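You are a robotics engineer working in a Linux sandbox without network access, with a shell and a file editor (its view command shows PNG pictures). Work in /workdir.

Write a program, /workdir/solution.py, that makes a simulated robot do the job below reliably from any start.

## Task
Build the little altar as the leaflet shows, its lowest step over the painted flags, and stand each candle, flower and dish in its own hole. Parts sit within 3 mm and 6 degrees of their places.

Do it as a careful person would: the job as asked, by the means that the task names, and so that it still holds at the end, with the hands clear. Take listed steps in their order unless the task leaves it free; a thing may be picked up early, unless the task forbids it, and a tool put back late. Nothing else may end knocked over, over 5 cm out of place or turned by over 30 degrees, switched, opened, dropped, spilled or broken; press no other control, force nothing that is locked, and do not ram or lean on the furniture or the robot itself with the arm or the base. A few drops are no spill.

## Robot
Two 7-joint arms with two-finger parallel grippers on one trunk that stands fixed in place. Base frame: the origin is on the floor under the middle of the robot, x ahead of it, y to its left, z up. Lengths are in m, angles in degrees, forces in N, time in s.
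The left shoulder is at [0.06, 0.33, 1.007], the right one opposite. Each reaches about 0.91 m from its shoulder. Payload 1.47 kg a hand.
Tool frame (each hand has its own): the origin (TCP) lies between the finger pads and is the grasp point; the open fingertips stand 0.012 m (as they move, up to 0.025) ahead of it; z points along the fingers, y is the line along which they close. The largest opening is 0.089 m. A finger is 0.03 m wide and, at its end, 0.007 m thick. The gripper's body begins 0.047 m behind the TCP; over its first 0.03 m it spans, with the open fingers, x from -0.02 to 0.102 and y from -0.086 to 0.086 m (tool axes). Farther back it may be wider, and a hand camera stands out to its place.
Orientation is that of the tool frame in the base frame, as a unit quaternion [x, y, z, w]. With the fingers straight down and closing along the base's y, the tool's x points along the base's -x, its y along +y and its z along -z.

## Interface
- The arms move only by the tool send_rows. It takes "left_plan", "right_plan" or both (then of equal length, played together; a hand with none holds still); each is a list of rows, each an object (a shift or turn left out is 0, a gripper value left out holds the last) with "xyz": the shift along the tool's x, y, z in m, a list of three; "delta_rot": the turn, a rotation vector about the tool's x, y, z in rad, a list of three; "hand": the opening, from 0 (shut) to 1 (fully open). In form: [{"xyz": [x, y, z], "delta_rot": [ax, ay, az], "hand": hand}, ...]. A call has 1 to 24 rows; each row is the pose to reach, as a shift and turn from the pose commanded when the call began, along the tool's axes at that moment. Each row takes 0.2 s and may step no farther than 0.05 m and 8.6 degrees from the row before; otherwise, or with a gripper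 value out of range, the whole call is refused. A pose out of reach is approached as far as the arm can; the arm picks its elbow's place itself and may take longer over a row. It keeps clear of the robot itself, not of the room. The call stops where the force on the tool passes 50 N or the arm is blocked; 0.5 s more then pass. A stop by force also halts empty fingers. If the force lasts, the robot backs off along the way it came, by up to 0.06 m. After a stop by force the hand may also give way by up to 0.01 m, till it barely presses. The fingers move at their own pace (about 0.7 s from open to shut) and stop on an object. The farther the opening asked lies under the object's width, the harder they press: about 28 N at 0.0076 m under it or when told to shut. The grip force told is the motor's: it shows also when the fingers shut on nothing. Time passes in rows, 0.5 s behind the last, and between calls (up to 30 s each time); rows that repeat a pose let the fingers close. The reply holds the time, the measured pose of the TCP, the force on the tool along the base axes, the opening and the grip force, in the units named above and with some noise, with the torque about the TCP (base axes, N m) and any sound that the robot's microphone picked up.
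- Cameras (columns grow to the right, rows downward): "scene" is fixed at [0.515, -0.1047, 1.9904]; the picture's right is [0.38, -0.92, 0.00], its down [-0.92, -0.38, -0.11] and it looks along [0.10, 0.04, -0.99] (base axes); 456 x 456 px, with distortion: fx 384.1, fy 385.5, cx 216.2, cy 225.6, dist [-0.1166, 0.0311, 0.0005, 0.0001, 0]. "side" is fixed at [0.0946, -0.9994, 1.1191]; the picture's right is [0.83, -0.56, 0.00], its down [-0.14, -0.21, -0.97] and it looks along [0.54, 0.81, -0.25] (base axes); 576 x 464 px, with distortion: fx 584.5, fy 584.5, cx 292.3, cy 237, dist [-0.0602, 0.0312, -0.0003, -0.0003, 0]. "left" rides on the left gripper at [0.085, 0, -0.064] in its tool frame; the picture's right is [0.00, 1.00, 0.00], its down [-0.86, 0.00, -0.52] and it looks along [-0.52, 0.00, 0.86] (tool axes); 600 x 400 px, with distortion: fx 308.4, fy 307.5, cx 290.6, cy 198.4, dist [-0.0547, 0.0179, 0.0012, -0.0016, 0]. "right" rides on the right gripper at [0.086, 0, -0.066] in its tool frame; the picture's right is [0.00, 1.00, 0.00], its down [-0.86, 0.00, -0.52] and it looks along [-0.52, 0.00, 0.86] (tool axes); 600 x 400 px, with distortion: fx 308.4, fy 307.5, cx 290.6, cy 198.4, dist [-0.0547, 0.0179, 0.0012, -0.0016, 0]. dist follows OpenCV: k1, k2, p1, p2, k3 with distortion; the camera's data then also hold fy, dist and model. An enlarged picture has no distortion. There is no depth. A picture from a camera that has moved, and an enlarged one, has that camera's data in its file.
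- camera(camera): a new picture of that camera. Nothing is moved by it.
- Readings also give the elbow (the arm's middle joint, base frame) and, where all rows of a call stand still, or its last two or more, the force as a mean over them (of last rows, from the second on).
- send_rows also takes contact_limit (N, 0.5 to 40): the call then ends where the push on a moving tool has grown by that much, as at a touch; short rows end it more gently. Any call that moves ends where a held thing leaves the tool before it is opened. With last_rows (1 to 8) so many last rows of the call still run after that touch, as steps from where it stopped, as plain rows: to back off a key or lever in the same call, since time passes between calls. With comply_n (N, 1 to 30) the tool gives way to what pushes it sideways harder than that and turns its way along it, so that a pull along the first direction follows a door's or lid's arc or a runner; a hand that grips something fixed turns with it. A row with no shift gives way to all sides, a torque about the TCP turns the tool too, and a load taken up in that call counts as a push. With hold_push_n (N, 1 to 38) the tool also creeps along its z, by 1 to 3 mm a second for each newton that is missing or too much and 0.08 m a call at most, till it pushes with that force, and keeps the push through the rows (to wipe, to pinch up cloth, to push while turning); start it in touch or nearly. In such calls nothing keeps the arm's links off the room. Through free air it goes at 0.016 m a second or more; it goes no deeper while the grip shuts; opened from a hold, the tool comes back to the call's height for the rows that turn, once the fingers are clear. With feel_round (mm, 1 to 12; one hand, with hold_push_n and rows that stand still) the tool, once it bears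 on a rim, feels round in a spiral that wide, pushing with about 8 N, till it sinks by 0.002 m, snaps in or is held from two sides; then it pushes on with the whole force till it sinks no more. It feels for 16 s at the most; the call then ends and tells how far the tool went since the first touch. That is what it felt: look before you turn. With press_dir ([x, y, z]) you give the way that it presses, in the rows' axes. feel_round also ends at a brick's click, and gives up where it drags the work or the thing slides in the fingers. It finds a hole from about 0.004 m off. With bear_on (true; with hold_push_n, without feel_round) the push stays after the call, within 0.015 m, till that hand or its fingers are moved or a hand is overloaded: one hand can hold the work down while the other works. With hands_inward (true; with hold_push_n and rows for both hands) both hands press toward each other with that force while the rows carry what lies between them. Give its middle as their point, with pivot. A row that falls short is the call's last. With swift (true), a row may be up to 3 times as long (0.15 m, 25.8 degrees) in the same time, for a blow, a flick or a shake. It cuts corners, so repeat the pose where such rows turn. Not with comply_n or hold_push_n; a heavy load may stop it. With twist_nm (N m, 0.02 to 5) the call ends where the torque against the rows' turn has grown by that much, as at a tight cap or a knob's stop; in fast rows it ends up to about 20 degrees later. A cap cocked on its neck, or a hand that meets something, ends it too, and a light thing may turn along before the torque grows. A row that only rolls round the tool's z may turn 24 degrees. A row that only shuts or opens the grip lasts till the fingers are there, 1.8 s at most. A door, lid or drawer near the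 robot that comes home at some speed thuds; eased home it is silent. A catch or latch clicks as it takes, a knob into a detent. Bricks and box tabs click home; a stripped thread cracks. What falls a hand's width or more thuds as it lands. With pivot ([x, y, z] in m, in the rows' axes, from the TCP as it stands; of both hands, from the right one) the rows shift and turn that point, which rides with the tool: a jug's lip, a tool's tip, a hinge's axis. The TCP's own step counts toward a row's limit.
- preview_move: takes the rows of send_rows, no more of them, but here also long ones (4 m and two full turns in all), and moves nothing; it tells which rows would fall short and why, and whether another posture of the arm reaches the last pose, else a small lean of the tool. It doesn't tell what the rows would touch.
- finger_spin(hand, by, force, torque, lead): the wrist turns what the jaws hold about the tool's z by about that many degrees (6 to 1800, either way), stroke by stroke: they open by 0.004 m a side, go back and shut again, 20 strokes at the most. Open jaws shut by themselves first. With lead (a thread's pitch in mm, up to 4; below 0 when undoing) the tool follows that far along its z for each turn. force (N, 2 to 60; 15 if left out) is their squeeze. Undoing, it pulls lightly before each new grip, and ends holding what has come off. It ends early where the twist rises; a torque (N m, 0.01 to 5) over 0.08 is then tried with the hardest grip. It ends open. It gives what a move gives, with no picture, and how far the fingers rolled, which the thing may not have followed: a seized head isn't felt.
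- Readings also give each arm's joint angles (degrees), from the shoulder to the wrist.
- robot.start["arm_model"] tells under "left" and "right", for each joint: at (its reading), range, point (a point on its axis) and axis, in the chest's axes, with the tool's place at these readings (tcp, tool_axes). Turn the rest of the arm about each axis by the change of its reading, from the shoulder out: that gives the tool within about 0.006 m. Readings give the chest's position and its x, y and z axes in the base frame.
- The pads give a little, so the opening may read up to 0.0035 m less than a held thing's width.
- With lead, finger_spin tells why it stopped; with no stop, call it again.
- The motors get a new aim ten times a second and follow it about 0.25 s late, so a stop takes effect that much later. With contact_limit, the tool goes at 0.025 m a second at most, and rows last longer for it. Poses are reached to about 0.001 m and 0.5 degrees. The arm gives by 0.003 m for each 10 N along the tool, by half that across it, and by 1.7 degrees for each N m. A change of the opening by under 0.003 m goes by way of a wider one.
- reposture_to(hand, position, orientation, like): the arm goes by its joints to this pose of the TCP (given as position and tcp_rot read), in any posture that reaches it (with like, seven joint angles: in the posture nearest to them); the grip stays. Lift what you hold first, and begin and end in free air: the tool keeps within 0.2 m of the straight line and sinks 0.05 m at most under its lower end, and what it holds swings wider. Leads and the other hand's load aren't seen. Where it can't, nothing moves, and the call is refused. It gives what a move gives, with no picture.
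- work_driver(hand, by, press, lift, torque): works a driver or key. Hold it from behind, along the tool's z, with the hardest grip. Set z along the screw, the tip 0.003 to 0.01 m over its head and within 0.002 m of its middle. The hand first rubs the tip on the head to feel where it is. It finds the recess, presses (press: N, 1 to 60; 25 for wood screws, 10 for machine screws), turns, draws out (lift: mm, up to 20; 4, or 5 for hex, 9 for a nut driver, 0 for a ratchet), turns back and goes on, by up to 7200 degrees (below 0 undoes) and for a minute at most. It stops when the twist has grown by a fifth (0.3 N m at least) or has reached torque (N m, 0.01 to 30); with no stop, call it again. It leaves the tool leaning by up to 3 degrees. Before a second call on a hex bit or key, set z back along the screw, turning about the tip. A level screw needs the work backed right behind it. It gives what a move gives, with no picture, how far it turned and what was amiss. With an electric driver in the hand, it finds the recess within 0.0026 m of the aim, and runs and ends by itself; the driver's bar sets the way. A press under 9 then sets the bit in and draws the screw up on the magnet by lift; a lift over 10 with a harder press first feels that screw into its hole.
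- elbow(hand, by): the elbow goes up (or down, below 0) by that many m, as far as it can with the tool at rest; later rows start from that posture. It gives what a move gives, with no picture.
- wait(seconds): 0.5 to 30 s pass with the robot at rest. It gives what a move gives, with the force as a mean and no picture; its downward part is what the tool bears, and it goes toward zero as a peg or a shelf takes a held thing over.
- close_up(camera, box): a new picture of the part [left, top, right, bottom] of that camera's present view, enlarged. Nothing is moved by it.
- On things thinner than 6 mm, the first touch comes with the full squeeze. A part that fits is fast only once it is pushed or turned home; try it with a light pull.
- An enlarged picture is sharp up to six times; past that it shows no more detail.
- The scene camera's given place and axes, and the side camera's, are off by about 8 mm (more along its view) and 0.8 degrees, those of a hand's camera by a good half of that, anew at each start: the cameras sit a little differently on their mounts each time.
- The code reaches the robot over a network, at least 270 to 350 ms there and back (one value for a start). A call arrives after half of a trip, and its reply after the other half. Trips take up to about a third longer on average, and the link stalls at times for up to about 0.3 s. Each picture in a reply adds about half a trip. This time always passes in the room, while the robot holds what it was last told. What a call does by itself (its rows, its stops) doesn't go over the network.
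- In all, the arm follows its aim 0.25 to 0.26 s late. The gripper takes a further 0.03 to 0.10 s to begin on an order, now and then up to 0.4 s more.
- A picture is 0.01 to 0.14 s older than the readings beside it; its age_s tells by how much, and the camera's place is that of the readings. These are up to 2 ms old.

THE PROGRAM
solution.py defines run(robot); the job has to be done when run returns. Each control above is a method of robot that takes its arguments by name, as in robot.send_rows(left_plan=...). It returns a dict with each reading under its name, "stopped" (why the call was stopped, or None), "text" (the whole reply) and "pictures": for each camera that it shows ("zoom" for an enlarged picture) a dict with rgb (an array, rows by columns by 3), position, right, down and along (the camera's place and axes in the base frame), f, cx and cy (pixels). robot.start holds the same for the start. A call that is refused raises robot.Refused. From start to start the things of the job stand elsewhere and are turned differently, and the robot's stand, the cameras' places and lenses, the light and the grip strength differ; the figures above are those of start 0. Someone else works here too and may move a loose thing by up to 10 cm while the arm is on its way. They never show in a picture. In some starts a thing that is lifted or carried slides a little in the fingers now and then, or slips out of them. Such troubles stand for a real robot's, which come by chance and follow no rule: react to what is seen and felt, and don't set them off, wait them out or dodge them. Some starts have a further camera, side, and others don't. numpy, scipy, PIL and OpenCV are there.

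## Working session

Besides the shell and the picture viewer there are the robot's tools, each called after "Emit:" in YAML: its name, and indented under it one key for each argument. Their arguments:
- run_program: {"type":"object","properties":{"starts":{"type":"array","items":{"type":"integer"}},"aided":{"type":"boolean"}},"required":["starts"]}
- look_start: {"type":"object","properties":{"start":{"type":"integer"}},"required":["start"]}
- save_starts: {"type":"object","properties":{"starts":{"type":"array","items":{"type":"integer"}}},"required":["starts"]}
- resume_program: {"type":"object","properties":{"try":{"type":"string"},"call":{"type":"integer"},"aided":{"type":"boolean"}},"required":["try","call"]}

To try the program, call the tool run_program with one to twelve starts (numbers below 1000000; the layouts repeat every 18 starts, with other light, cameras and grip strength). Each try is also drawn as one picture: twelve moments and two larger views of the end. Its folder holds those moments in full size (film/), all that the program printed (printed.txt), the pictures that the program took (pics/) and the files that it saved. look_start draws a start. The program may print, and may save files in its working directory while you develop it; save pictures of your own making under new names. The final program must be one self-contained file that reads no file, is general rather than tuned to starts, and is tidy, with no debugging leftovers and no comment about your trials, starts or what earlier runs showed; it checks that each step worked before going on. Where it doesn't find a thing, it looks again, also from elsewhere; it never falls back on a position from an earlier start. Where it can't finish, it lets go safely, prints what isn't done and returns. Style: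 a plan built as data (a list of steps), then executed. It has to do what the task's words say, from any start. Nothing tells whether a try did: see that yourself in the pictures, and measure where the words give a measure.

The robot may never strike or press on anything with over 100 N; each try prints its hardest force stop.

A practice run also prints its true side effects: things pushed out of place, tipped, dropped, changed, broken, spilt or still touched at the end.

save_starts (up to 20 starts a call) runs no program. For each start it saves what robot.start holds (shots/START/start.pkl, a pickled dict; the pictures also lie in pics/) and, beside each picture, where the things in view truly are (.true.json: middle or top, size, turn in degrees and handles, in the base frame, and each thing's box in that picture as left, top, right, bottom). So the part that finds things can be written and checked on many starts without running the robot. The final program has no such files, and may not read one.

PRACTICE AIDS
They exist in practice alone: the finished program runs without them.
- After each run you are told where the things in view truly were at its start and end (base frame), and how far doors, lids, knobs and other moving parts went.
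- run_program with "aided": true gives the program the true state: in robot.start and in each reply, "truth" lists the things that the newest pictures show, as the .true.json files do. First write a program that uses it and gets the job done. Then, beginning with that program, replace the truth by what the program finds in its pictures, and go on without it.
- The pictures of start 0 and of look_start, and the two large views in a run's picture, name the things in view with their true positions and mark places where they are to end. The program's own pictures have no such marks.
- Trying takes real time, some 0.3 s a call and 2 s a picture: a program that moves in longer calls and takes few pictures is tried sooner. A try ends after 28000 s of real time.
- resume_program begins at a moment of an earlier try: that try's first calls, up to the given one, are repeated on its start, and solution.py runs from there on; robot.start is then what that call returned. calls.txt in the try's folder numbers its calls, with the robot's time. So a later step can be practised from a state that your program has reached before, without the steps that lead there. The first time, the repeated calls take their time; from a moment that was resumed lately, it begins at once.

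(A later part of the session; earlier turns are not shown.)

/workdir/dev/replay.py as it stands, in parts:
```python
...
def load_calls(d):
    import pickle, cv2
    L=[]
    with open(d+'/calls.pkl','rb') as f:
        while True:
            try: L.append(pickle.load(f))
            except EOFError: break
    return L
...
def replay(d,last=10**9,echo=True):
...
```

```bash
cd /workdir; cat src/d_find.py src/e_arms.py
```

```text
# ---------------------------------------------------------------- finding parts

# A colour is a line, from shade to glare, through (log red/green, log blue/green, log brightness), all
# taken relative to the table's colour; before the line stand its tolerances in hue and in brightness.
COLOURS = {
    "purple": (0.10, 0.6, [(0.2, 0.75, -0.6), (0.2, 1.02, 0.1), (-0.08, 0.5, 0.55)]),
    "pink": (0.10, 0.6, [(0.9, 0.55, -0.4), (0.8, 0.8, 0.35), (0.08, 0.38, 0.9)]),
    "orange": (0.08, 0.35, [(0.55, -1.2, -0.4), (0.43, -0.7, 0.1), (0.33, -0.25, 0.4), (0.03, 0.13, 0.9)]),
    "green": (0.12, 0.6, [(-1.0, -0.42, -0.4), (-0.55, -0.25, -0.4), (-0.7, -0.15, 0), (-0.38, 0.17, 0.6)]),
    "blue": (0.12, 0.6, [(-0.35, 0.55, -0.7), (-0.57, 0.82, 0), (-0.35, 0.6, 0.5)]),
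    "yellow": (0.09, 0.5, [(0.42, -1.15, -0.4), (0.26, -0.8, 0.25)]),
    "red": (0.09, 0.4, [(0.7, -0.3, -0.6), (0.5, -0.1, 0), (0.25, 0.05, 0.4)]),
    "white": (0.05, 0.25, [(-0.21, 0.22, 1.0), (-0.16, 0.18, 0.55), (-0.08, 0.08, 0.2)]),
    "cream": (0.06, 0.25, [(-0.21, 0.16, 1.0), (-0.1, -0.15, 0.65), (0.05, -0.5, 0)]),
    "wood": (0.05, 0.2, [(-0.16, 0.09, 0.85), (-0.14, 0.03, 0.55), (-0.08, -0.04, 0.25)]),
    "brown": (0.045, 0.25, [(-0.04, 0.16, 0), (0.04, 0.09, -0.25)]),
    "table": (0.04, 0.2, [(0, 0, 0.2), (0.02, -0.03, -0.4)]),
}


def likeness(colours, name, camera):
    """How well each pixel's colour fits the named one, 0 to 1."""
    hue, light, line = COLOURS[name]
    logs = np.log(colours / camera.table_colour + 0.03)
    scale = np.array([hue, hue, light], np.float32)
    x = np.stack([logs[..., 0] - logs[..., 1], logs[..., 2] - logs[..., 1], logs.mean(-1)], -1) / scale
    line = np.array(line, np.float32) / scale
    square = np.inf
    for a, b in zip(line, line[1:]):
        share = np.clip((x - a) @ (b - a) / ((b - a) @ (b - a)), 0, 1)
        square = np.minimum(square, ((x - a - share[..., None] * (b - a)) ** 2).sum(-1))
    return np.exp(-0.5 * square).astype(np.float32)


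def colour_map(view, name):
    if name not in view.maps:
        view.maps[name] = likeness(cv2.GaussianBlur(view.rgb, (0, 0), 0.7), name, view.camera)
    return view.maps[name]


def direction_map(view, blur):
    """The picture's edges as (cos, sin) of twice their normal's angle, widened by blur px."""
    if blur not in view.maps:
        logs = np.log(cv2.GaussianBlur(view.rgb, (0, 0), 0.7) + 20)
        gx, gy = (cv2.Sobel(logs, cv2.CV_32F, *order) / 8 for order in ((1, 0), (0, 1)))
        tensor = np.dstack([(gx * gx - gy * gy).sum(2), (2 * gx * gy).sum(2), (gx * gx + gy * gy).sum(2)])
        tensor = cv2.GaussianBlur(tensor, (0, 0), blur)
        view.maps[blur] = tensor[..., :2] / (tensor[..., 2:] + 0.004 / blur)
    return view.maps[blur]


def unclaimed(view, parts):
    """The pixels in which neither a gripper nor one of these parts is expected."""
    mask = np.ones(view.rgb.shape[:2], np.uint8)
    for solid, T in view.blockers + [(p.shape, p.pose) for p in parts]:
        for hull in solid.hulls:
            pixels, depth = view.project(apply(T, hull.points))
            if depth.min() > 0.01:
                cv2.fillConvexPoly(mask, cv2.convexHull(pixels.clip(-9999, 9999).round().astype(np.int32)), 0)
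    return mask > 0


def grain(part):
    """How closely a part's possible places must be tried."""
    return np.clip(part.shape.radius / 40, 1.5 * MM, 4 * MM)


def outline_scores(view, part, shifts, others=None):
    """How well a part's outline fits the view after each of some small shifts. others may hide it."""
    contour = Contour(view, part, others or (), whole=others is None)
    pick = np.flatnonzero(contour.outline)
    if len(pick) < 8:
        return np.zeros(len(shifts))
    length = contour.length[pick].cumsum()
    pick = pick[np.searchsorted(length, (np.arange(48) + 0.5) / 48 * length[-1])]
    normal, apart = contour.normals[pick], np.maximum(2.5 * MM * contour.scale[pick, None], 2)
    at = view.project(apply(part.pose, contour.local[pick]) + shifts[:, None])[0]
    twice = np.c_[normal[:, 0] ** 2 - normal[:, 1] ** 2, 2 * normal[:, 0] * normal[:, 1]]
    blur = int(np.clip(round(0.8 * grain(part) * np.median(contour.scale)), 1, 8))
    edge = np.maximum((sample(direction_map(view, blur), at) * twice).sum(2), 0)
    inside, outside = (sample(colour_map(view, part.colour), at + k * apart * normal) * contour.painted[pick]
                       for k in (-1, 1))
    inside = np.maximum(inside, contour.unsure[pick])
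    return (edge * (0.25 + 0.75 * inside) * (1 - 0.5 * outside) * view.contains(at)).mean(1)


def grid(first, second, reach, spacing):
    """Shifts in the plane of two directions."""
    steps = np.arange(-round(reach / spacing), round(reach / spacing) + 1) * spacing
    return (steps[:, None, None] * first + steps[:, None] * second).reshape(-1, 3)


def lock_on(views, part, poses, shifts, others=None):
    """Of some poses, each with each shift, the one at which the views together show the part best."""
    scored = []
    for T in poses:
        score = sum(outline_scores(view, replace(part, pose=T), shifts, others) for view in views)
        scored.append((score.max(), shifted(T, shifts[score.argmax()])))
    return max(scored, key=lambda entry: entry[0])[1]


def guesses(view, part, rests, known, near, radius, count):
    """The likeliest poses of a part in one view. rests: its possible poses, but for their x and y."""
    height = apply(rests[0], ANCHORS[part.kind])[2]
    scale = view.f / view.project(view.at_height(view.size[None] / 2, height))[1][0]
    stride = max(1, round(grain(part) * scale))
    coloured = (colour_map(view, part.colour) > 0.45) & unclaimed(view, known)
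    seeds = view.at_height(np.argwhere(coloured[::stride, ::stride])[:, ::-1] * stride, height)
    reach = np.min([np.linalg.norm((seeds - shoulder(hand))[:, :2], axis=1) for hand in HANDS], axis=0)
    seeds = seeds[(np.linalg.norm(seeds[:, :2] - near[:2], axis=1) < radius) & (reach < 0.87)]
    tiles, found = (seeds[:, :2] // 0.08) @ [1, 1000], []
    for tile, rest in itertools.product(np.unique(tiles), rests):
        places = (seeds[tiles == tile] - apply(rest, ANCHORS[part.kind])) * [1, 1, 0]
        score = outline_scores(view, replace(part, pose=shifted(rest, places.mean(0))), places - places.mean(0))
        for _ in range(3):
            best = score.argmax()
            found.append((score[best], shifted(rest, places[best])))
            score = np.where(np.linalg.norm(places - places[best], axis=1) < 0.02, 0, score)
    chosen = []
    for score, T in sorted(found, key=lambda guess: -guess[0]):
        if score > 0.12 and len(chosen) < count and not any(alike(part, T, other, 8 * MM) for other in chosen):
            chosen.append(T)
    return chosen


def alike(part, A, B, within):
    """Whether a part fills the same room at both poses."""
    points = apply(inverse(B) @ A, part.shape.cloud[::7])
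    return part.shape.distance(points).max() < within


# A point of each part whose pixel has the part's colour from any side.
ANCHORS = {kind: np.array(point) * MM for kind, point in {
    "base": (0, 0, 22), "side": (30, 0, 35), "purple step": (0, 34, 8), "orange step": (0, 0, 8),
    "pink step": (0, 30, 8), "marigold": (0, 0, 33), "cross": (0, 0, 70), "post": (0, 0, 60),
    "arch": (0, 0, 71), "candle": (0, 0, 38), "bowl": (0, 0, 20), "pot": (0, 0, 22)}.items()}


def commonest(colours):
    """The colour that most of these pixels share."""
    logs = np.log(colours + 2)
    x = np.c_[logs[:, 0] - logs[:, 1], logs[:, 2] - logs[:, 1], logs.mean(1) / 8] / 0.035
    tried = x[::max(1, len(x) // 150)]
    best = tried[np.argmax([(np.abs(x - t).max(1) < 1).sum() for t in tried])]
    return np.median(colours[np.abs(x - best).max(1) < 1.3], axis=0)


def resting(kind, level, lean=np.eye(3), sunk=False):
    """A part's poses, all the way round, when it leans like that and rests on a surface at that height."""
    shape = SHAPES[kind]
    height = level - (0 if sunk else (shape.corners @ lean[2]).min())
    upright = lean[2, 2] > 0.99 or lean[2, 2] < -0.99
    if upright and kind in ROUND:
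        return [pose(lean, (0, 0, height))]
    span = 180 if upright and kind != "side" else 360
    count = int(span * DEG * shape.radius / (9 * MM))
    return [pose(about("z", yaw) @ lean, (0, 0, height)) for yaw in np.linspace(-span / 2, span / 2, count, False)]


ROUND = ("marigold", "post", "candle", "bowl", "pot")


def search(part, views, rests, known, spread, near, radius, scouts=3, count=4):
    """Copies of a part, fitted wherever the views seem to show one; the best comes first."""
    tried, found = [], []
    shifts = grid(*np.eye(3)[:2], 0.25 * part.shape.radius, grain(part))
    for view in views[:scouts]:
        for T in guesses(view, part, rests, known, near, radius, count):
            T = lock_on(views, part, [T], shifts, known)
            if not any(alike(part, T, other, 3 * MM) for other in tried):
                trial = replace(part, pose=T)
                fit(views, [Body([trial], spread)], known, max(6 * MM, 0.07 * part.shape.radius))
                tried += [T, trial.pose]
                if not any(overlap(trial, other) for other in known):
                    found.append(trial)
    best = []
    for trial in sorted(found, key=lambda p: -p.support):
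        if not any(overlap(trial, other) for other in best):
            best.append(trial)
    return best


def overlap(a, b):
    """Whether two parts reach deep into each other."""
    if np.linalg.norm(a.middle - b.middle) > a.shape.radius + b.shape.radius:
        return False
    depth = b.shape.distance(apply(inverse(b.pose) @ a.pose, a.shape.cloud[a.shape.cloud[:, 2] >= 0]))
    return (depth < -2.5 * MM).mean() > 0.03 or (a.kind == b.kind and (depth < 3 * MM).mean() > 0.3)


def calibrate(views, landmarks, spread):
    """Finds how the views' cameras sit: matches each landmark in each view alone, then all together."""
    pinned = []
    for view, part in itertools.product(views, landmarks):
        if view.contains(view.project(part.cloud)[0]).mean() < 0.3:
            continue
        trial = replace(part, pose=lock_on([view], part, [part.pose], grid(*np.eye(3)[:2], 45 * MM, 3 * MM)))
        found = fit([view], [Body([trial], spread(part) + doubt(5, 0.5))], [p for p in landmarks if p is not part], 12 * MM)
        if trial.support > 0.55:
            found[0].pin(part)
            pinned += found
    cameras = list({view.camera for view in views})
    solve(pinned, [Body([part], spread(part)) for part in landmarks], cameras, np.geomspace(60 * MM, 0.5 * MM, 12))
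    return pinned


# ---------------------------------------------------------------- the arms

SIGN = {"left": 1, "right": -1}
OTHER = {"left": "right", "right": "left"}
FULL_OPENING = 0.089
UPPER_ARM, FOREARM, WRIST_OFFSET, WRIST_TO_TOOL = 0.2977, 0.3512, 0.076, 0.2468
DOWN = np.diag([1.0, -1.0, -1.0])      # fingers down, the hand's camera on the far side


class Trouble(Exception):
    """Something didn't go as expected; the step may be tried again."""


def shoulder(hand):
    return np.array([0.06, 0.33 * SIGN[hand], 1.007])


def tool_axes(yaw, lean):
    """The tool's axes with its camera toward yaw and its fingers leaning that way by lean."""
    return about("z", yaw) @ about("y", -lean) @ DOWN


def wrap(degrees):
    return (degrees + 180) % 360 - 180


class Posture:
    """The arm's elbow-up posture for a tool pose: joint angles, elbow, wrist and the reach to spare."""

    def __init__(self, hand, T):
        z, root = T[:3, 2], shoulder(hand)
        flange = T[:3, 3] - WRIST_TO_TOOL * z
        forearm = flange - root
        for _ in range(4):
            out = unit(forearm - (forearm @ z) * z)
            self.wrist = flange - WRIST_OFFSET * out
            line = self.wrist - root
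            ahead, span = unit(line * [1, 1, 0]), np.linalg.norm(line)
            cosine = (UPPER_ARM ** 2 + span ** 2 - FOREARM ** 2) / (2 * UPPER_ARM * span)
            rise = np.arcsin(line[2] / span) + np.arccos(np.clip(cosine, -1, 1))
            self.elbow = root + UPPER_ARM * (np.cos(rise) * ahead + np.sin(rise) * UP)
            slope = np.arcsin(unit(self.wrist - self.elbow)[2]) - 12.75 * DEG
            forearm = np.cos(slope) * ahead + np.sin(slope) * UP
        self.spare = UPPER_ARM + FOREARM - span
        left, hinge, mirror = np.cross(UP, ahead), unit(np.cross(forearm, z)), -SIGN[hand]
        self.joints = np.array([
            mirror * np.arctan2(ahead[1], ahead[0]), 79.84 * DEG - rise, 0, 10.16 * DEG + rise - slope,
            mirror * np.arctan2(np.cross(left, hinge) @ forearm, left @ hinge), np.arccos(forearm @ z),
            mirror * np.arctan2(np.cross(out, T[:3, 0]) @ z, out @ T[:3, 0])]) / DEG

    @property
    def strain(self):
        """How awkward the posture is; infinite where the arm shouldn't go."""
        twist, bend, roll = np.abs(self.joints[4:])
        if self.spare < 6 * MM or twist > 80 or not 12 < bend < 150 or roll > 160:
            return np.inf
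        return max(0, 3 - self.spare / (10 * MM)) + (max(0, 35 - bend) / 12) ** 2 + (twist / 50) ** 2 + (roll / 140) ** 2


def within_reach(hand, T):
    """The pose, leant outward if the arm can't reach it otherwise."""
    axis = unit(np.cross(T[:3, 3] - shoulder(hand), UP))
    for _ in range(4):
        short = 4 * MM - Posture(hand, T).spare
        if short <= 0:
            break
        T = moved(T, np.r_[0, 0, 0, axis * min(short / WRIST_TO_TOOL, 5 * DEG)])
    return T


def arm_balls(hand, T):
    """Balls (middle, radius) that cover the hand, the wrist and the forearm."""
    posture = Posture(hand, T)
    local = np.array([(0, 32, 0, 32), (0, -32, 0, 32), (0, 42, -60, 48), (0, -42, -60, 48), (80, 0, -72, 30),
                      (0, 0, -125, 58), (0, 0, -190, 60), (0, 0, -255, 62)]) * MM
    links = [np.r_[posture.wrist + share * (posture.elbow - posture.wrist), 0.065] for share in (0, 0.25, 0.5)]
    return np.vstack([np.c_[apply(T, local[:, :3]), local[:, 3]], links])


def arms_apart(a, b):
    return (np.linalg.norm(a[:, None, :3] - b[:, :3], axis=2) - a[:, 3:] - b[:, 3]).min()


def between(hand, A, B, shift, degrees):
    """Poses from A to B in steps of at most that size; the wrist rolls the way that its joint allows."""
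    ends = []
    for T in (A, B):
        axis = np.cross(-UP, T[:3, 2])
        lean = unit(axis) * np.arctan2(np.linalg.norm(axis), -T[2, 2])
        line = Posture(hand, T).wrist - shoulder(hand)
        bearing = np.arctan2(line[1], line[0]) / DEG
        yaw = bearing + wrap(heading(turn(-lean) @ T[:3, :3] @ DOWN) - bearing)
        ends.append(np.r_[T[:3, 3], lean, yaw])
    change = ends[1] - ends[0]
    angle = np.hypot(np.linalg.norm(change[3:6]) / DEG, change[6])
    count = max(1, int(np.ceil(max(np.linalg.norm(change[:3]) / shift, angle / degrees))))
    states = ends[0] + np.arange(1, count + 1)[:, None] / count * change
    return [pose(turn(s[3:6]) @ about("z", s[6]) @ DOWN, s[:3]) for s in states]


class Arms:
    """The robot's controls, in base-frame poses."""

    def __init__(self, robot):
        self.robot, self.state = robot, dict(robot.start)
        self.aims = {hand: self.tool(hand) for hand in HANDS}      # where each arm has been told to be

    def call(self, control, **arguments):
        reply = getattr(self.robot, control)(**arguments)
        self.state.update(reply)
        return reply

    def tool(self, hand):
        return pose(Rotation.from_quat(self.state[hand + "_tcp_rot"]).as_matrix(), self.state[hand + "_position"])

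    def opening(self, hand):
        return self.state[hand + "_grip_width"]

    def play(self, hand, poses, opening=None, **options):
        """Sends the poses as rows and tells why the robot stopped, if it did."""
        for first in range(0, len(poses), 24):
            rows = []
            for T in poses[first:first + 24]:
                step = inverse(self.aims[hand]) @ T
                rows.append({"xyz": step[:3, 3].tolist(), "delta_rot": turn_vector(step[:3, :3]).tolist()})
                if opening is not None:
                    rows[-1]["hand"] = float(np.clip(opening / FULL_OPENING, 0, 1))
            reply = self.call("send_rows", **{hand + "_plan": rows}, **options)
            if reply["stopped"] or "out of reach" in reply["text"] or "hold_push_n" in options:
                self.aims[hand] = self.tool(hand)
                return reply["stopped"] or ("out of reach" if "out of reach" in reply["text"] else None)
            self.aims[hand] = T
        self.aims[hand] = moved(T, 0.25 * difference(self.tool(hand), T))
        return None

    def move(self, hand, way, shift=0.04, degrees=7.0, opening=None, **options):
        """Moves through the poses of way in rows of at most that size, and comes to rest."""
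        poses, rows = [self.aims[hand]], []
        for T in way:
            poses += between(hand, poses[-1], T, shift, degrees)
        poses = poses[:1] + [within_reach(hand, T) for T in poses[1:]]
        for A, B in zip(poses, poses[1:]):
            rows += between(hand, A, B, 0.048, 8.0)
        return self.play(hand, rows + rows[-1:] * 2, opening, **options)

    def grip(self, hand, opening):
        self.play(hand, [self.aims[hand]] * 2, opening)
        return self.opening(hand)

    def reposture(self, hand, T):
        reply = self.call("reposture_to", hand=hand, position=T[:3, 3].tolist(), like=Posture(hand, T).joints.tolist(),
                          orientation=Rotation.from_matrix(T[:3, :3]).as_quat().tolist())
        self.aims[hand] = self.tool(hand) if reply["stopped"] else T

    def twisted(self, hand):
        """Whether the arm has drifted far from its elbow-up posture."""
        drift = np.abs(self.state[hand + "_joint angles"] - Posture(hand, self.tool(hand)).joints)
        return drift[2] > 50 or drift[4] > 70
```

```bash
cd /workdir; cat src/f_plan.py dev/hooks.py dev/env.py dev/replay.py dev/ed.py
```

```text
# ---------------------------------------------------------------- the table, free room and grasps

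class Table:
    """A map of the table top: where it is, and where a tray, rack or rail stands on it."""

    CELL = 4 * MM
    CORNER = np.array([0.4, -0.8])

    def __init__(self, height, views, parts):
        self.height = height
        self.cells = np.stack(np.mgrid[:170, :400], -1) * self.CELL + self.CORNER
        level, high = (self.colours(views, parts, height + up) for up in (0, 12 * MM))
        wooden = (np.abs(level[..., 0] - level[..., 1]) < 0.11) & (np.abs(level[..., 2] - level[..., 1]) < 0.11)
        covered = np.isnan(level[..., 0]) & self.near([p.skin for p in parts], 25 * MM)
        ground = cv2.morphologyEx((wooden | covered).astype(np.uint8), cv2.MORPH_CLOSE, np.ones((5, 5)))
        self.ground = cv2.morphologyEx(ground, cv2.MORPH_OPEN, np.ones((15, 15))) > 0
        light = np.nan_to_num(high.mean(2))
        usual = cv2.medianBlur((np.clip(light, -1, 1) * 100 + 100).astype(np.uint8), 11) / 100 - 1
        raised = ((light > 0.3) | ((light > usual + 0.2) & (light > -0.05))) & self.ground
        count, labels, sizes, _ = cv2.connectedComponentsWithStats(raised.astype(np.uint8))
        self.raised = raised & (sizes[labels, cv2.CC_STAT_AREA] >= 5)
        spots = self.cells[self.raised]
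        self.fixtures = np.vstack([np.c_[spots, np.full(len(spots), height + up)] for up in (5 * MM, 12 * MM)])

    def colours(self, views, parts, z):
        """Each cell's log colour, relative to the table's, as most views show it at that height."""
        points = np.dstack([self.cells, np.full(self.cells.shape[:2], z)])
        layers = []
        for view in views:
            pixels = view.project(points)[0]
            bare = cv2.erode(unclaimed(view, parts).astype(np.float32), np.ones((5, 5)))
            logs = np.log(sample(view.rgb, pixels) / view.camera.table_colour + 0.03) - 0.03
            layers.append(np.where((view.contains(pixels) & (sample(bare, pixels) > 0.99))[..., None], logs, np.nan))
        layers = np.sort(layers, axis=0)
        middle = np.maximum((~np.isnan(layers)).sum(0) - 1, 0) // 2
        return np.take_along_axis(layers, middle[None], 0)[0]

    def index(self, points):
        cell = ((points[..., :2] - self.CORNER) / self.CELL).round().astype(int)
        return tuple(np.clip(cell[..., k], 0, self.cells.shape[k] - 1) for k in (0, 1))

    def near(self, clouds, within):
        mask = np.zeros(self.cells.shape[:2], bool)
        for cloud in clouds:
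            mask[self.index(cloud)] = True
        return self.distance(mask) <= within

    def distance(self, mask):
        """How far each cell is from the mask's cells."""
        return cv2.distanceTransform((~mask).astype(np.uint8), cv2.DIST_L2, 5) * self.CELL

    def room(self, parts):
        """How far each cell is from the fixtures and from these parts."""
        return self.distance(self.raised | self.near([p.skin for p in parts], 0))


class Obstacles:
    """What a hand and its load must keep clear of."""

    def __init__(self, table, parts):
        self.height, clouds = table.height, [table.fixtures] + [p.skin for p in parts]
        self.points = np.vstack(clouds)
        self.owner = np.repeat(np.arange(len(clouds)), [len(c) for c in clouds])
        self.count, self.tree = len(clouds), cKDTree(self.points)

    def gaps(self, T, opening, lifts=(0.0,)):
        """How near the gripper comes to the table top and to each thing, at a pose raised by these lifts."""
        boxes = gripper_boxes(opening)
        ends = boxes[:, :, None] * T[2, :3, None].T
        gaps = np.full(self.count + 1, 0.03)
        gaps[0] = T[2, 3] + min(lifts) + ends.min(1).sum(-1).min() - self.height
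        local = apply(inverse(T), self.points)
        for lift in lifts:
            points = local - lift * T[2, :3]
            close = np.flatnonzero((points[:, 2] < 0.056) & (np.abs(points[:, 1]) < 0.12)
                                   & (np.abs(points[:, 0] - 0.028) < 0.105))
            points = points[close]
            apart = np.maximum(boxes[:, :1] - points, points - boxes[:, 1:]).max(2).min(0, initial=1)
            np.minimum.at(gaps, self.owner[close] + 1, apart)
        return gaps

    def load_gap(self, points):
        return min(self.tree.query(points, distance_upper_bound=0.05)[0].min(), points[:, 2].min() - self.height)

    def lift(self, T, opening, load=None):
        """How far a pose must be raised for the gripper and its load (points in the tool frame) to be clear."""
        lift = 0.0
        while lift < 0.3 and (self.gaps(T, opening, (lift, lift + 0.03, lift + 0.06)).min() < 14 * MM or (
                load is not None and self.load_gap(apply(T, load) + lift * UP) < 12 * MM)):
            lift += 0.01
        return lift

    def cleared(self, T, opening):
        return shifted(T, self.lift(T, opening) * UP)

    def route(self, hand, start, goal, opening, load=None):
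        """A way from start to goal that hops over what stands between."""
        leg = [start] + between(hand, start, goal, 0.02, 8.0)
        lifts = [self.lift(T, opening, load) for T in leg]
        hull = ConvexHull(np.r_[np.c_[np.linspace(0, 1, len(leg)), lifts], [(0, -1), (1, -1)]])
        corners = np.sort(hull.vertices[hull.vertices < len(leg)])
        return [shifted(leg[i], lifts[i] * UP) for i in corners] + [goal]


@dataclass(frozen=True)
class Grasp:
    tool: np.ndarray           # the tool's pose in the part's frame
    width: float
    cost: float

    @property
    def wide(self):
        """The opening with which the fingers come down round the part."""
        return self.width + (10 if self.width > 50 * MM else 14) * MM

    @property
    def loose(self):
        """The opening with which they leave it."""
        return self.width + 8 * MM


def grasps(kind):
    """The ways to hold a part so that it can be put in its place from above."""
    def family(yaws, width, spots, leans):
        return [Grasp(pose(tool_axes(yaw, lean), np.array(point) * MM), width * MM, cost + (lean / 25) ** 2)
                for yaw in yaws for lean in leans for point, cost in spots(lean)]

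    def tip(lean):
        return 23 * np.cos(lean * DEG) + 15 * abs(np.sin(lean * DEG))

    leans = (0, 10, -10, 20, -20, 30, -30, 38)
    if kind == "side":
        return family((0, 180), 8, lambda lean: [((8, 0, 62), 0)], leans + (45,))
    if kind.endswith("step"):
        return family((90,), 56, lambda lean: [((0, y, tip(lean) - under - 1.5), abs(y) / 25 + cost)
                                               for y in (0, 18, -18, 36, -36, 54, -54)
                                               for under, cost in ((8, 0), (4, 1.5), (0, 5), (-2, 8), (-4, 12))], leans + (15, 25))
    if kind == "arch":
        return family((90,), 8, lambda lean: [((0, y, 17 + 56 * np.sqrt(1 - (y / 118) ** 2)), abs(y) / 25)
                                              for y in (0, 25, -25, 50, -50)], leans)
    if kind == "cross":
        return (family((90,), 8, lambda lean: [((0, 0, 86), 0)], leans)
                + family((0,), 12, lambda lean: [((0, 0, 79 + tip(lean)), 2)], leans))
    width, height = {"marigold": (31, 46), "post": (16, 60), "candle": (14, 40)}.get(kind, (44, None))
    return family((0,), width, lambda lean: [((0, 0, height or tip(lean) + 4), 0)], leans)


def symmetries(kind):
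    yaws = range(0, 360, 15) if kind in ROUND else (0,) if kind == "side" else (0, 180)
    return [pose(about("z", yaw)) for yaw in yaws]


def nearest_alike(kind, target, T):
    """The pose that fills the same room as target and is turned most like T."""
    yaw = heading(inverse(target) @ T)
    yaw = yaw if kind in ROUND else 0 if kind == "side" else 180 * round(yaw / 180)
    return target @ pose(about("z", yaw))


def holds(hand, kind, T, grasp, opening, obstacles, lift, bound=np.inf):
    """The tool poses that hold a part at pose T with a grasp, as (cost, wrist roll, pose); cheapest first."""
    found = []
    for symmetry in symmetries(kind):
        tool = T @ symmetry @ grasp.tool
        posture = Posture(hand, tool)
        if tool[2, 2] > -0.55 or not posture.strain < bound:
            continue
        cost = max(posture.strain, Posture(hand, shifted(tool, lift * UP)).strain)
        gaps = obstacles.gaps(tool, opening, (0, 0.012, 0.03, 0.05, 0.075, 0.1)) / MM if cost < bound else np.zeros(2)
        cost += (np.maximum(0, 11 - gaps[1:]) ** 2).sum() / 20
        if gaps.min() > 1.0 and cost < bound:
            found.append((cost, posture.joints[6], tool))
            bound = min(bound, cost + 1.5)
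    return sorted(found, key=lambda hold: hold[0])


@dataclass
class Transfer:
    cost: float
    hand: str
    part: Part
    grasp: Grasp
    pick: np.ndarray
    place: np.ndarray


def plan_transfer(part, target, obstacles, bound=np.inf):
    """The easiest way to take a part from where it is to target with one grasp, or None."""
    best = None
    for grasp, hand in itertools.product(sorted(grasps(part.kind), key=lambda g: g.cost), HANDS):
        if grasp.cost > bound:
            break
        picks = holds(hand, part.kind, part.pose, grasp, grasp.wide, obstacles, 0.04, bound - grasp.cost)
        places = picks and holds(hand, part.kind, target, grasp, grasp.loose, obstacles, 0.025,
                                 bound - grasp.cost - picks[0][0])
        for (first, roll, pick), (second, new_roll, place) in itertools.product(picks, places):
            cost = grasp.cost + first + second + abs(new_roll - roll) / 120
            if cost < bound:
                best, bound = Transfer(cost, hand, part, grasp, pick, place), cost
    return best

# ---- DEV hooks
import pickle, time, os, glob, traceback
np.set_printoptions(precision=3, suppress=True, linewidth=200)
DEV = dict(clock=0.0, calls=0, pics=0, out=None, t0=time.time())
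def note(*a):
    line = '[%d p%d %.0fs c%.0f] ' % (DEV['calls'], DEV['pics'], DEV['clock'], time.process_time()) + ' '.join(str(x) for x in a).replace('np.float64', '').replace('np.float32', '')
    if DEV.get('echo'): print(line)
    else:
        with open('log.txt', 'a') as f: f.write(line + '\n')
def change(A, B):
    d = difference(A, B); return '(%.1f %.1f %.1f|%.1f %.1f %.1f)' % (*(d[:3] / MM), *(d[3:] / DEG))
def describe(h, T):
    P = Posture(h, T)
    return '<%.3f %.3f %.3f yaw%.0f lean%.0f sp%.0f q%s>' % (*T[:3, 3], np.degrees(np.arctan2(-T[0, 1], T[1, 1])) % 360 - 180, np.degrees(np.arcsin(T[2, 0])), P.spare / MM, P.joints[4:].round().astype(int))
def keep(tag, views, parts):
    if DEV.get('keep'): DEV['keep'](tag, views, parts)
class Recorder:
    def __init__(self, robot):
        self.robot, self.start, self.Refused = robot, robot.start, robot.Refused
        self.save = not DEV.get('echo')
        self.put(('start', {}, robot.start))
    def put(self, entry):
        if self.save:
            n, kw, r = entry
            if isinstance(r, dict) and n != 'start': r = dict(r, pictures={k: {a: b for a, b in p.items() if a != 'rgb'} for k, p in r.get('pictures', {}).items()})
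            with open('calls.pkl', 'ab') as f: pickle.dump((n, kw, r), f)
    def __getattr__(self, name):
        def call(**kw):
            try: r = getattr(self.robot, name)(**kw)
            except self.Refused as e:
                self.put((name, kw, str(e))); note('REFUSED', name, e); raise
            DEV['calls'] += 1; DEV['clock'] = r.get('clock', DEV['clock']); DEV['pics'] += bool(r.get('pictures'))
            self.put((name, kw, r))
            if r.get('stopped') and 'contact_limit' not in kw: note('STOP', r['stopped'])
            for l in r['text'].split('\n'):
                if 'sound' in l.lower() or 'out of reach' in l: note('TEXT', l[:200])
            return r
        return call
def recorded(robot): return Recorder(robot)
import glob
exec(open('dev/replay.py').read().split("def replay(")[0])
exec(compile(''.join(open(f).read() for f in sorted(glob.glob('src/[a-z]_*.py')))+open('dev/hooks.py').read(),'all','exec')); exec(open('dev/vis.py').read()); DEV['echo']=True
def kept(d):
    out=[]
    for tag,call,vs,ps in pickle.load(open(d+'/kept.pkl','rb')):
        out.append((tag,call,[View(v['pic'],Camera(mount=v['mount'],table_colour=v['colour']),[(gripper_solid(w),T) for w,(_,T) in zip(v['w'],v['grippers'])]) for v in vs],[Part(*p) for p in ps]))
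    return out
"""Replays a recorded run offline: replay.py RUNDIR [last call] ; keeps (tag, call, views, parts) in K"""
import sys, glob, os, copy
def load_calls(d):
    import pickle, cv2
    L=[]
    with open(d+'/calls.pkl','rb') as f:
        while True:
            try: L.append(pickle.load(f))
            except EOFError: break
    return L
class Done(Exception): pass
class Replay:
    class Refused(Exception): pass
    def __init__(s,d,last=10**9):
        s.L=load_calls(d); s.start=s.L[0][2]; s.i=0; s.last=last; s.pics=sorted(glob.glob(d+'/pics/*_zoom.png'),key=lambda f:int(os.path.basename(f).split('_')[0])); s.k=0
    def __getattr__(s,name):
        def call(**kw):
            s.i+=1
            if s.i>=len(s.L) or s.i>s.last: raise Done()
            n,a,r=s.L[s.i]
            if n!=name: raise Done(f'diverged at {s.i}: {n} vs {name}')
            if isinstance(r,str): raise s.Refused(r)
            if r['pictures']: r['pictures']['zoom']['rgb']=cv2.imread(s.pics[s.k])[...,::-1].copy(); s.k+=1
            return r
        return call
def replay(d,last=10**9,echo=True):
    exec(compile(open(d+'/solution.py').read(),d+'/solution.py','exec'),globals()); exec(open('dev/vis.py').read(),globals())
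    DEV['echo']=True; K=[]
    if not echo: globals()['note']=lambda *a:None
    def kp(tag,views,parts):
        K.append((tag,DEV['calls'],[dict(pic=dict(rgb=v.rgb.astype(np.uint8),f=v.f,cx=v.centre[0],cy=v.centre[1],position=v.given[:3,3],right=v.given[:3,0],down=v.given[:3,1],along=v.given[:3,2]),mount=v.camera.mount.copy(),colour=v.camera.table_colour,grippers=[(s.corners[:,1].max(),T) for s,T in v.blockers],w=[[r[h+'_grip_width'] for _,_,r in R.L[:R.i+1] if h+'_grip_width' in r][-1] for h in HANDS]) for v in views],[(p.colour,p.kind,p.pose.copy(),p.sunk) for p in parts]))
    DEV['keep']=kp; R=Replay(d,last)
    try: run(R)
    except Done as e: print('done',e)
    pickle.dump(K,open(d+'/kept.pkl','wb')); return K
if __name__=='__main__': replay(sys.argv[1],int(sys.argv[2]) if len(sys.argv)>2 else 10**9,False)
def sub(f,old,new):
    p='/workdir/src/'+f; s=open(p).read()
    assert s.count(old)==1,(f,s.count(old),old[:60])
    open(p,'w').write(s.replace(old,new))
def cut(f,a,b,new):
    p='/workdir/src/'+f; s=open(p).read(); i=s.index(a); j=s.index(b,i+1) if b else len(s)
    open(p,'w').write(s[:i]+new+s[j:])
```

```bash
cd /workdir/runs; for s in 1 2 3 4 6 7 8 9 10 13; do echo "#### $s"; grep -E "TROUBLE|REFUSED|STOP|TEXT|find|feel" 011_start$s/log.txt | cut -c1-220 | sed 's/stopped in row \([0-9]*\).*/row \1/'; done
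```

```text
#### 1
#### 2
#### 3
[65 p19 164s c91] TROUBLE the fingers shut to 0 mm on the bowl
[82 p23 206s c94] find bowl [((0.92), '(-71.3 41.8 -1.2|-0.0 0.0 1.8)'), ((0.18), '(-143.8 85.7 -2.5|-0.0 0.0 -0.4)'), ((0.16), '(-143.5 -165.7 -2.2|-0.0 0.0 2.8)')]
#### 4
[191 p45 443s c103] TROUBLE the part and its seat aren't both in sight
[195 p47 448s c104] TROUBLE the part and its seat aren't both in sight
[198 p49 451s c106] TROUBLE the part and its seat aren't both in sight
#### 6
#### 7
[183 p41 429s c97] TROUBLE the left hand was stopped: row 8
[188 p43 437s c99] TROUBLE the part and its seat aren't both in sight
[193 p45 444s c101] TROUBLE the part and its seat aren't both in sight
#### 8
[141 p30 355s c95] TROUBLE the left hand was stopped: row 5
[142 p30 357s c95] TROUBLE the left hand was stopped: row 3
#### 9
[382 p90 878s c157] TROUBLE the part sits 4.1 mm and 0.6 degrees off
[406 p95 964s c175] TEXT left hand out of reach, approached as far as the arm can: row 4 (row 4: the arm is stretched; short by 0.0 m and 0.0 degrees)
[406 p95 964s c175] feel (1.0 -1.7 22.1|-0.4 -0.3 0.1) chest axes: [[1.0, 0.0, 0.0004], [0.0, 1.0, 0.0], [-0.0004, 0.0, 1.0]]
[413 p97 984s c176] STOP row 4
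[413 p97 984s c176] feel (-1.1 2.0 14.4|-2.3 -1.9 3.0) row 4
[420 p99 1004s c177] STOP row 4
[420 p99 1004s c177] TEXT left hand out of reach, approached as far as the arm can: row 4 (row 4: the arm is stretched; short by 0.0 m and 0.0 degrees)
[420 p99 1004s c177] feel (-4.2 0.4 15.9|-1.7 -1.8 -0.0) row 4
[421 p99 1006s c177] TROUBLE the part won't go in
[437 p103 1049s c180] STOP row 4
[437 p103 1049s c180] TEXT left hand out of reach, approached as far as the arm can: row 4 (row 4: the arm is stretched; short by 0.0 m and 0.0 degrees)
[437 p103 1049s c180] feel (-4.1 -0.2 21.7|-1.5 -0.5 0.6) row 4
[441 p105 1051s c181] TROUBLE the part and its seat aren't both in sight
#### 10
[482 p115 1152s c211] feel (-2.2 -1.4 0.2|-0.2 -0.6 0.2) chest axes: [[1.0, 0.0, 0.0], [0.0, 1.0, 0.0], [0.0, 0.0, 1.0]]
#### 13
[362 p85 848s c150] feel (1.9 -2.5 13.4|0.9 -0.2 1.1) chest axes: [[1.0, 0.0, 0.0003], [0.0, 1.0, -0.0001], [-0.0003, 0.0001, 1.0]]
[369 p87 862s c151] STOP row 4
[369 p87 862s c151] feel (4.8 0.0 7.0|-0.6 -1.1 -1.1) row 4
[377 p89 891s c153] feel (2.0 3.1 13.5|-0.1 0.7 1.0) chest axes: [[1.0, 0.0, 0.0003], [0.0, 1.0, 0.0], [-0.0003, 0.0, 1.0]]
[378 p89 892s c153] TROUBLE the part won't go in
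[391 p93 927s c155] feel (0.3 -3.2 13.9|0.6 -0.4 -1.4) chest axes: [[1.0, 0.0, 0.0001], [0.0, 1.0, -0.0001], [-0.0001, 0.0001, 1.0]]
[482 p117 1136s c199] find pot []
[482 p117 1136s c199] TROUBLE the red pot isn't to be seen
[486 p118 1150s c205] find pot []
[486 p118 1150s c205] TROUBLE the red pot isn't to be seen
[490 p119 1163s c211] find pot []
[490 p119 1163s c211] TROUBLE the red pot isn't to be seen
```

```bash
cd /workdir/runs; tail -22 011_start4/log.txt | cut -c1-200| sed 's/stopped in row \([0-9]*\).*/row \1/'; echo; tail -12 011_start7/log.txt | cut -c1-200| sed 's/stopped in row \([0-9]*\).*/row \1/'; ls 011_start4
```

```text
[169 p39 401s c100] slid? 0.94 0.94 (0.1 0.2 -0.8|0.2 0.2 0.1)
[169 p39 401s c100] gauge 0.94 (0.0 0.2 -0.5|0.2 0.0 0.0) 0.56 (-0.1 0.3 0.1|-0.0 0.0 -0.0)
[171 p39 408s c100] lower (0.4 0.4 -0.0|0.1 -0.2 0.1) [-0.1, -0.3, 0.4] row 10
[176 p41 413s c100] misfit 0.9 (0.4 0.4 0.0|0.1 -0.1 0.0)
[176 p41 413s c100] == mount pink step at (60, 0, 112)
[176 p41 413s c101] take pink step left 4.4 <0.705 0.255 0.772 yaw3 lean15 sp139 q[12 25 -1]> <0.688 -0.043 0.870 yaw-91 lean15 sp17 q[ 15  68 -69]>
[179 p42 421s c101] refit pink step 0.98 (0.4 0.3 -2.2|7.7 0.1 -0.0)
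[179 p42 421s c101] take pink step left 4.4 <0.705 0.253 0.770 yaw3 lean15 sp135 q[-5 26 14]> <0.688 -0.043 0.870 yaw-91 lean15 sp17 q[ 15  68 -69]>
[182 p43 425s c102] refit pink step 0.98 (0.1 -0.2 -0.2|0.1 0.0 -0.0)
[185 p43 432s c102] grip 0.0562 [-1.6, -0.1, 2.1] (0.3 0.6 -0.2|-0.1 -0.1 0.0)
[188 p43 441s c102] watch True <0.477 -0.058 1.025 yaw180 lean-32 sp261 q[ -31   41 -120]>
[191 p45 443s c103] slid? 0.96 0.95 (0.1 0.4 -0.4|0.2 0.1 0.0)
[191 p45 443s c103] gauge 0.99 (0.0 0.9 0.0|0.1 0.1 -0.0) 0.3 (-0.2 0.2 -0.0|0.0 0.0 0.1)
[191 p45 443s c103] TROUBLE the part and its seat aren't both in sight
[192 p45 446s c103] watch True <0.476 -0.058 1.024 yaw180 lean-32 sp262 q[ -31   41 -120]>
[195 p47 448s c104] slid? 0.96 0.96 (0.1 -0.3 -0.5|0.0 -0.0 0.1)
[195 p47 448s c104] gauge 0.99 (0.0 0.2 -0.0|-0.0 -0.1 0.0) 0.3 (-0.1 0.1 -0.0|0.0 0.0 0.0)
[195 p47 448s c104] TROUBLE the part and its seat aren't both in sight
[195 p47 448s c105] watch True <0.476 -0.058 1.024 yaw180 lean-32 sp262 q[ -31   41 -120]>
[198 p49 451s c105] slid? 0.96 0.96 (0.1 -0.6 -0.4|0.1 0.0 0.0)
[198 p49 451s c106] gauge 0.98 (0.0 -0.1 -0.0|-0.0 -0.0 0.0) 0.29 (-0.0 0.0 0.0|0.0 0.0 0.0)
[198 p49 451s c106] TROUBLE the part and its seat aren't both in sight

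[176 p40 412s c97] take pink step left 4.4 <0.738 0.259 0.769 yaw-0 lean15 sp104 q[-3 30  9]> <0.693 -0.042 0.870 yaw-91 lean15 sp12 q[ 14  70 -69]>
[179 p41 420s c97] refit pink step 0.98 (-0.0 -0.0 0.6|0.0 -0.1 -0.0)
[182 p41 426s c97] grip 0.0561 [-0.9, 0.2, 3.1] (0.3 -0.0 0.1|-0.2 -0.3 0.2)
[183 p41 429s c97] TROUBLE the left hand was stopped: row 8
[185 p41 436s c98] watch True <0.479 -0.060 1.024 yaw-180 lean-32 sp262 q[ -31   40 -121]>
[188 p43 437s c99] slid? 0.23 0.23 (0.3 9.7 -24.2|-0.1 0.6 -0.2)
[188 p43 437s c99] gauge 0.23 (0.0 1.4 0.3|0.3 1.3 -0.3) 0.73 (0.5 -1.1 0.0|-0.0 0.0 -0.0)
[188 p43 437s c99] TROUBLE the part and its seat aren't both in sight
[190 p43 443s c100] watch True <0.480 -0.061 1.024 yaw-180 lean-32 sp262 q[ -31   40 -121]>
[193 p45 444s c100] slid? 0.21 0.24 (0.7 8.6 -25.1|0.8 -2.5 0.7)
[193 p45 444s c101] gauge 0.21 (0.0 0.1 -0.2|0.3 1.2 -0.3) 0.73 (-0.2 -0.7 0.0|-0.0 0.0 -0.1)
[193 p45 444s c101] TROUBLE the part and its seat aren't both in sight
calls.pkl
calls.txt
film
film.png
log.txt
pics
printed.txt
solution.py
```

```bash
cd /workdir; cat > dev/show.py <<'E'
import sys,pickle,numpy as np
exec(open('/workdir/dev/replay.py').read().split("class Done")[0])
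d,a,b=sys.argv[1],int(sys.argv[2]),int(sys.argv[3])
L=[e for e in load_calls(d) if not isinstance(e[2],str)]
for i in range(a,min(b+1,len(L))):
    n,kw,r=L[i]
    hand='left' if 'left_plan' in kw else 'right' if 'right_plan' in kw else kw.get('hand',kw.get('camera'))
    rows=kw.get(str(hand)+'_plan')
    s=f"{i} {n} {hand} t={r.get('clock')}"
    if rows: s+=f" rows={len(rows)} last={np.round(np.array(rows[-1]['xyz'])*1000,1)} hand={rows[-1].get('hand')} "+str({k:v for k,v in kw.items() if 'plan' not in k})
    if hand in('left','right') and hand+'_position' in r and n!='close_up': s+=f" pos={r[hand+'_position']} F={r[hand+'_contact_force']} T={r[hand+'_ft_torque']} w={r[hand+'_grip_width']} gf={r[hand+'_grip_force']}"
    if r.get('stopped'): s+=' STOP: '+r['stopped']
    print(s)
E
python3 dev/show.py runs/011_start7 180 186; python3 dev/show.py runs/011_start8 138 144; grep -n "" runs/011_start8/log.txt | sed -n '/\[13[0-9] /,/\[150 /p' | cut -c1-200 | head -30
```

```text
180 send_rows left t=422.2 rows=3 last=[ 5.2 -0.1 30.2] hand=0.7415730337078652 {} pos=[0.739, 0.2582, 0.8091] F=[0.8, -0.2, 0.2] T=[0.0, 0.04, -0.01] w=0.0652 gf=0.0
181 send_rows left t=425.0 rows=10 last=[-10.6   0.   38.5] hand=None {'contact_limit': 7} pos=[0.7375, 0.2588, 0.769] F=[0.3, 0.5, 0.5] T=[0.0, -0.01, 0.0] w=0.0652 gf=0.1
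182 send_rows left t=426.4 rows=2 last=[0. 0. 0.] hand=0.0 {} pos=[0.7383, 0.2585, 0.7695] F=[-0.9, 0.2, 3.1] T=[0.0, 0.14, -0.01] w=0.0561 gf=23.0
183 send_rows left t=429.1 rows=8 last=[  5.3  -0.  -19.3] hand=None {'contact_limit': 20} pos=[0.7381, 0.2582, 0.789] F=[0.4, 0.0, 0.2] T=[-0.01, -0.04, 0.0] w=0.0 gf=18.7 STOP: stopped in row 8 (left hand): the held thing left the tool; the commanded pose is now the measured one
184 send_rows left t=433.7 rows=18 last=[ -17.   300.2 -111. ] hand=None {} pos=[0.6919, -0.0415, 0.8919] F=[-0.2, 0.1, 0.1] T=[0.02, 0.0, -0.02] w=0.0 gf=18.3
185 send_rows right t=435.8 rows=4 last=[-67.   -0.5   6.3] hand=1.0 {} pos=[0.4791, -0.0604, 1.0239] F=[0.3, -1.1, 0.8] T=[0.02, 0.02, -0.01] w=0.0885 gf=0.1
186 wait None t=437.2
138 send_rows left t=346.1 rows=2 last=[0. 0. 0.] hand=0.0 {} pos=[0.72, 0.1735, 0.7664] F=[-0.7, 0.3, -0.2] T=[0.01, 0.03, -0.01] w=0.0561 gf=27.9
139 send_rows left t=348.6 rows=8 last=[ -0.   0. -20.] hand=None {'contact_limit': 20} pos=[0.7212, 0.1744, 0.7853] F=[0.0, -0.5, -0.8] T=[0.02, 0.0, 0.01] w=0.0561 gf=27.4
140 send_rows left t=353.5 rows=18 last=[-160.8  217.7  -61.8] hand=None {} pos=[0.5683, -0.0511, 0.8477] F=[0.3, -0.3, -0.5] T=[0.01, -0.04, 0.01] w=0.0561 gf=27.8
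141 send_rows left t=355.4 rows=6 last=[-0.6  0.3 19.9] hand=None {'contact_limit': 7} pos=[0.5691, -0.0503, 0.8362] F=[-0.3, -0.1, 0.3] T=[-0.01, -0.03, -0.03] w=0.0561 gf=27.5 STOP: stopped in row 5 (left hand): the force on the tool changed by as much as was asked; the commanded pose now lies on the row's line, as far along as the tool got
142 send_rows left t=357.0 rows=4 last=[-1.4  2.   8.2] hand=None {'contact_limit': 7} pos=[0.5687, -0.0498, 0.8358] F=[0.0, 0.5, 0.6] T=[-0.09, -0.03, 0.05] w=0.0561 gf=28.0 STOP: stopped in row 3 (left hand): the force on the tool changed by as much as was asked; the commanded pose now lies on the row's line, as far along as the tool got
143 send_rows left t=358.7 rows=4 last=[-0.9  1.7  7.8] hand=None {'contact_limit': 7} pos=[0.5689, -0.0498, 0.8314] F=[-1.4, 0.8, 4.1] T=[-0.29, -0.06, 0.23] w=0.0561 gf=27.7
144 send_rows right t=365.1 rows=24 last=[ -29.4 -342.9  100.3] hand=1.0 {} pos=[0.4078, -0.0765, 0.9453] F=[0.5, 0.1, -1.2] T=[0.02, -0.02, -0.01] w=0.0888 gf=0.1
58:[130 p29 325s c94] misfit 0.86 (-0.4 0.2 0.6|-0.1 -0.0 -0.1)
59:[130 p29 325s c94] == mount purple step at (-60, 0, 52)
60:[130 p29 325s c94] take purple step left 0.7 <0.720 0.174 0.765 yaw2 lean-0 sp47 q[ 0 58 15]> <0.567 -0.049 0.806 yaw-91 lean0 sp90 q[  0  54 -54]>
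61:[135 p30 340s c95] refit purple step 0.96 (0.9 -0.0 0.5|-0.0 0.1 -0.0)
62:[138 p30 346s c95] grip 0.0561 [-0.7, 0.3, -0.2] (-0.7 -0.8 0.4|-0.2 -0.1 -0.1)
63:[141 p30 355s c95] TROUBLE the left hand was stopped: stopped in row 5 (left hand): the force on the tool changed by as much as was asked; the commanded pose now lies on the row's line, as far alon
64:[142 p30 357s c95] TROUBLE the left hand was stopped: stopped in row 3 (left hand): the force on the tool changed by as much as was asked; the commanded pose now lies on the row's line, as far alon
65:[145 p30 367s c96] watch True <0.407 -0.047 0.936 yaw180 lean-32 sp328 q[-44  33 -99]>
66:[148 p32 368s c97] slid? 0.95 0.95 (0.2 0.3 -0.2|-3.7 -0.2 0.1)
67:[148 p32 368s c97] gauge 0.95 (0.0 0.2 -0.3|-3.6 -0.2 0.0) 0.75 (-0.2 -0.1 -0.1|0.0 0.0 0.0)
68:[150 p32 374s c97] lower (0.6 -0.0 15.1|0.1 -0.2 0.3) [-0.7, 0.5, 2.2] stopped in row 3 (left hand): the force on the tool changed by as much as was asked; the commanded pose now lies on the row's 
```

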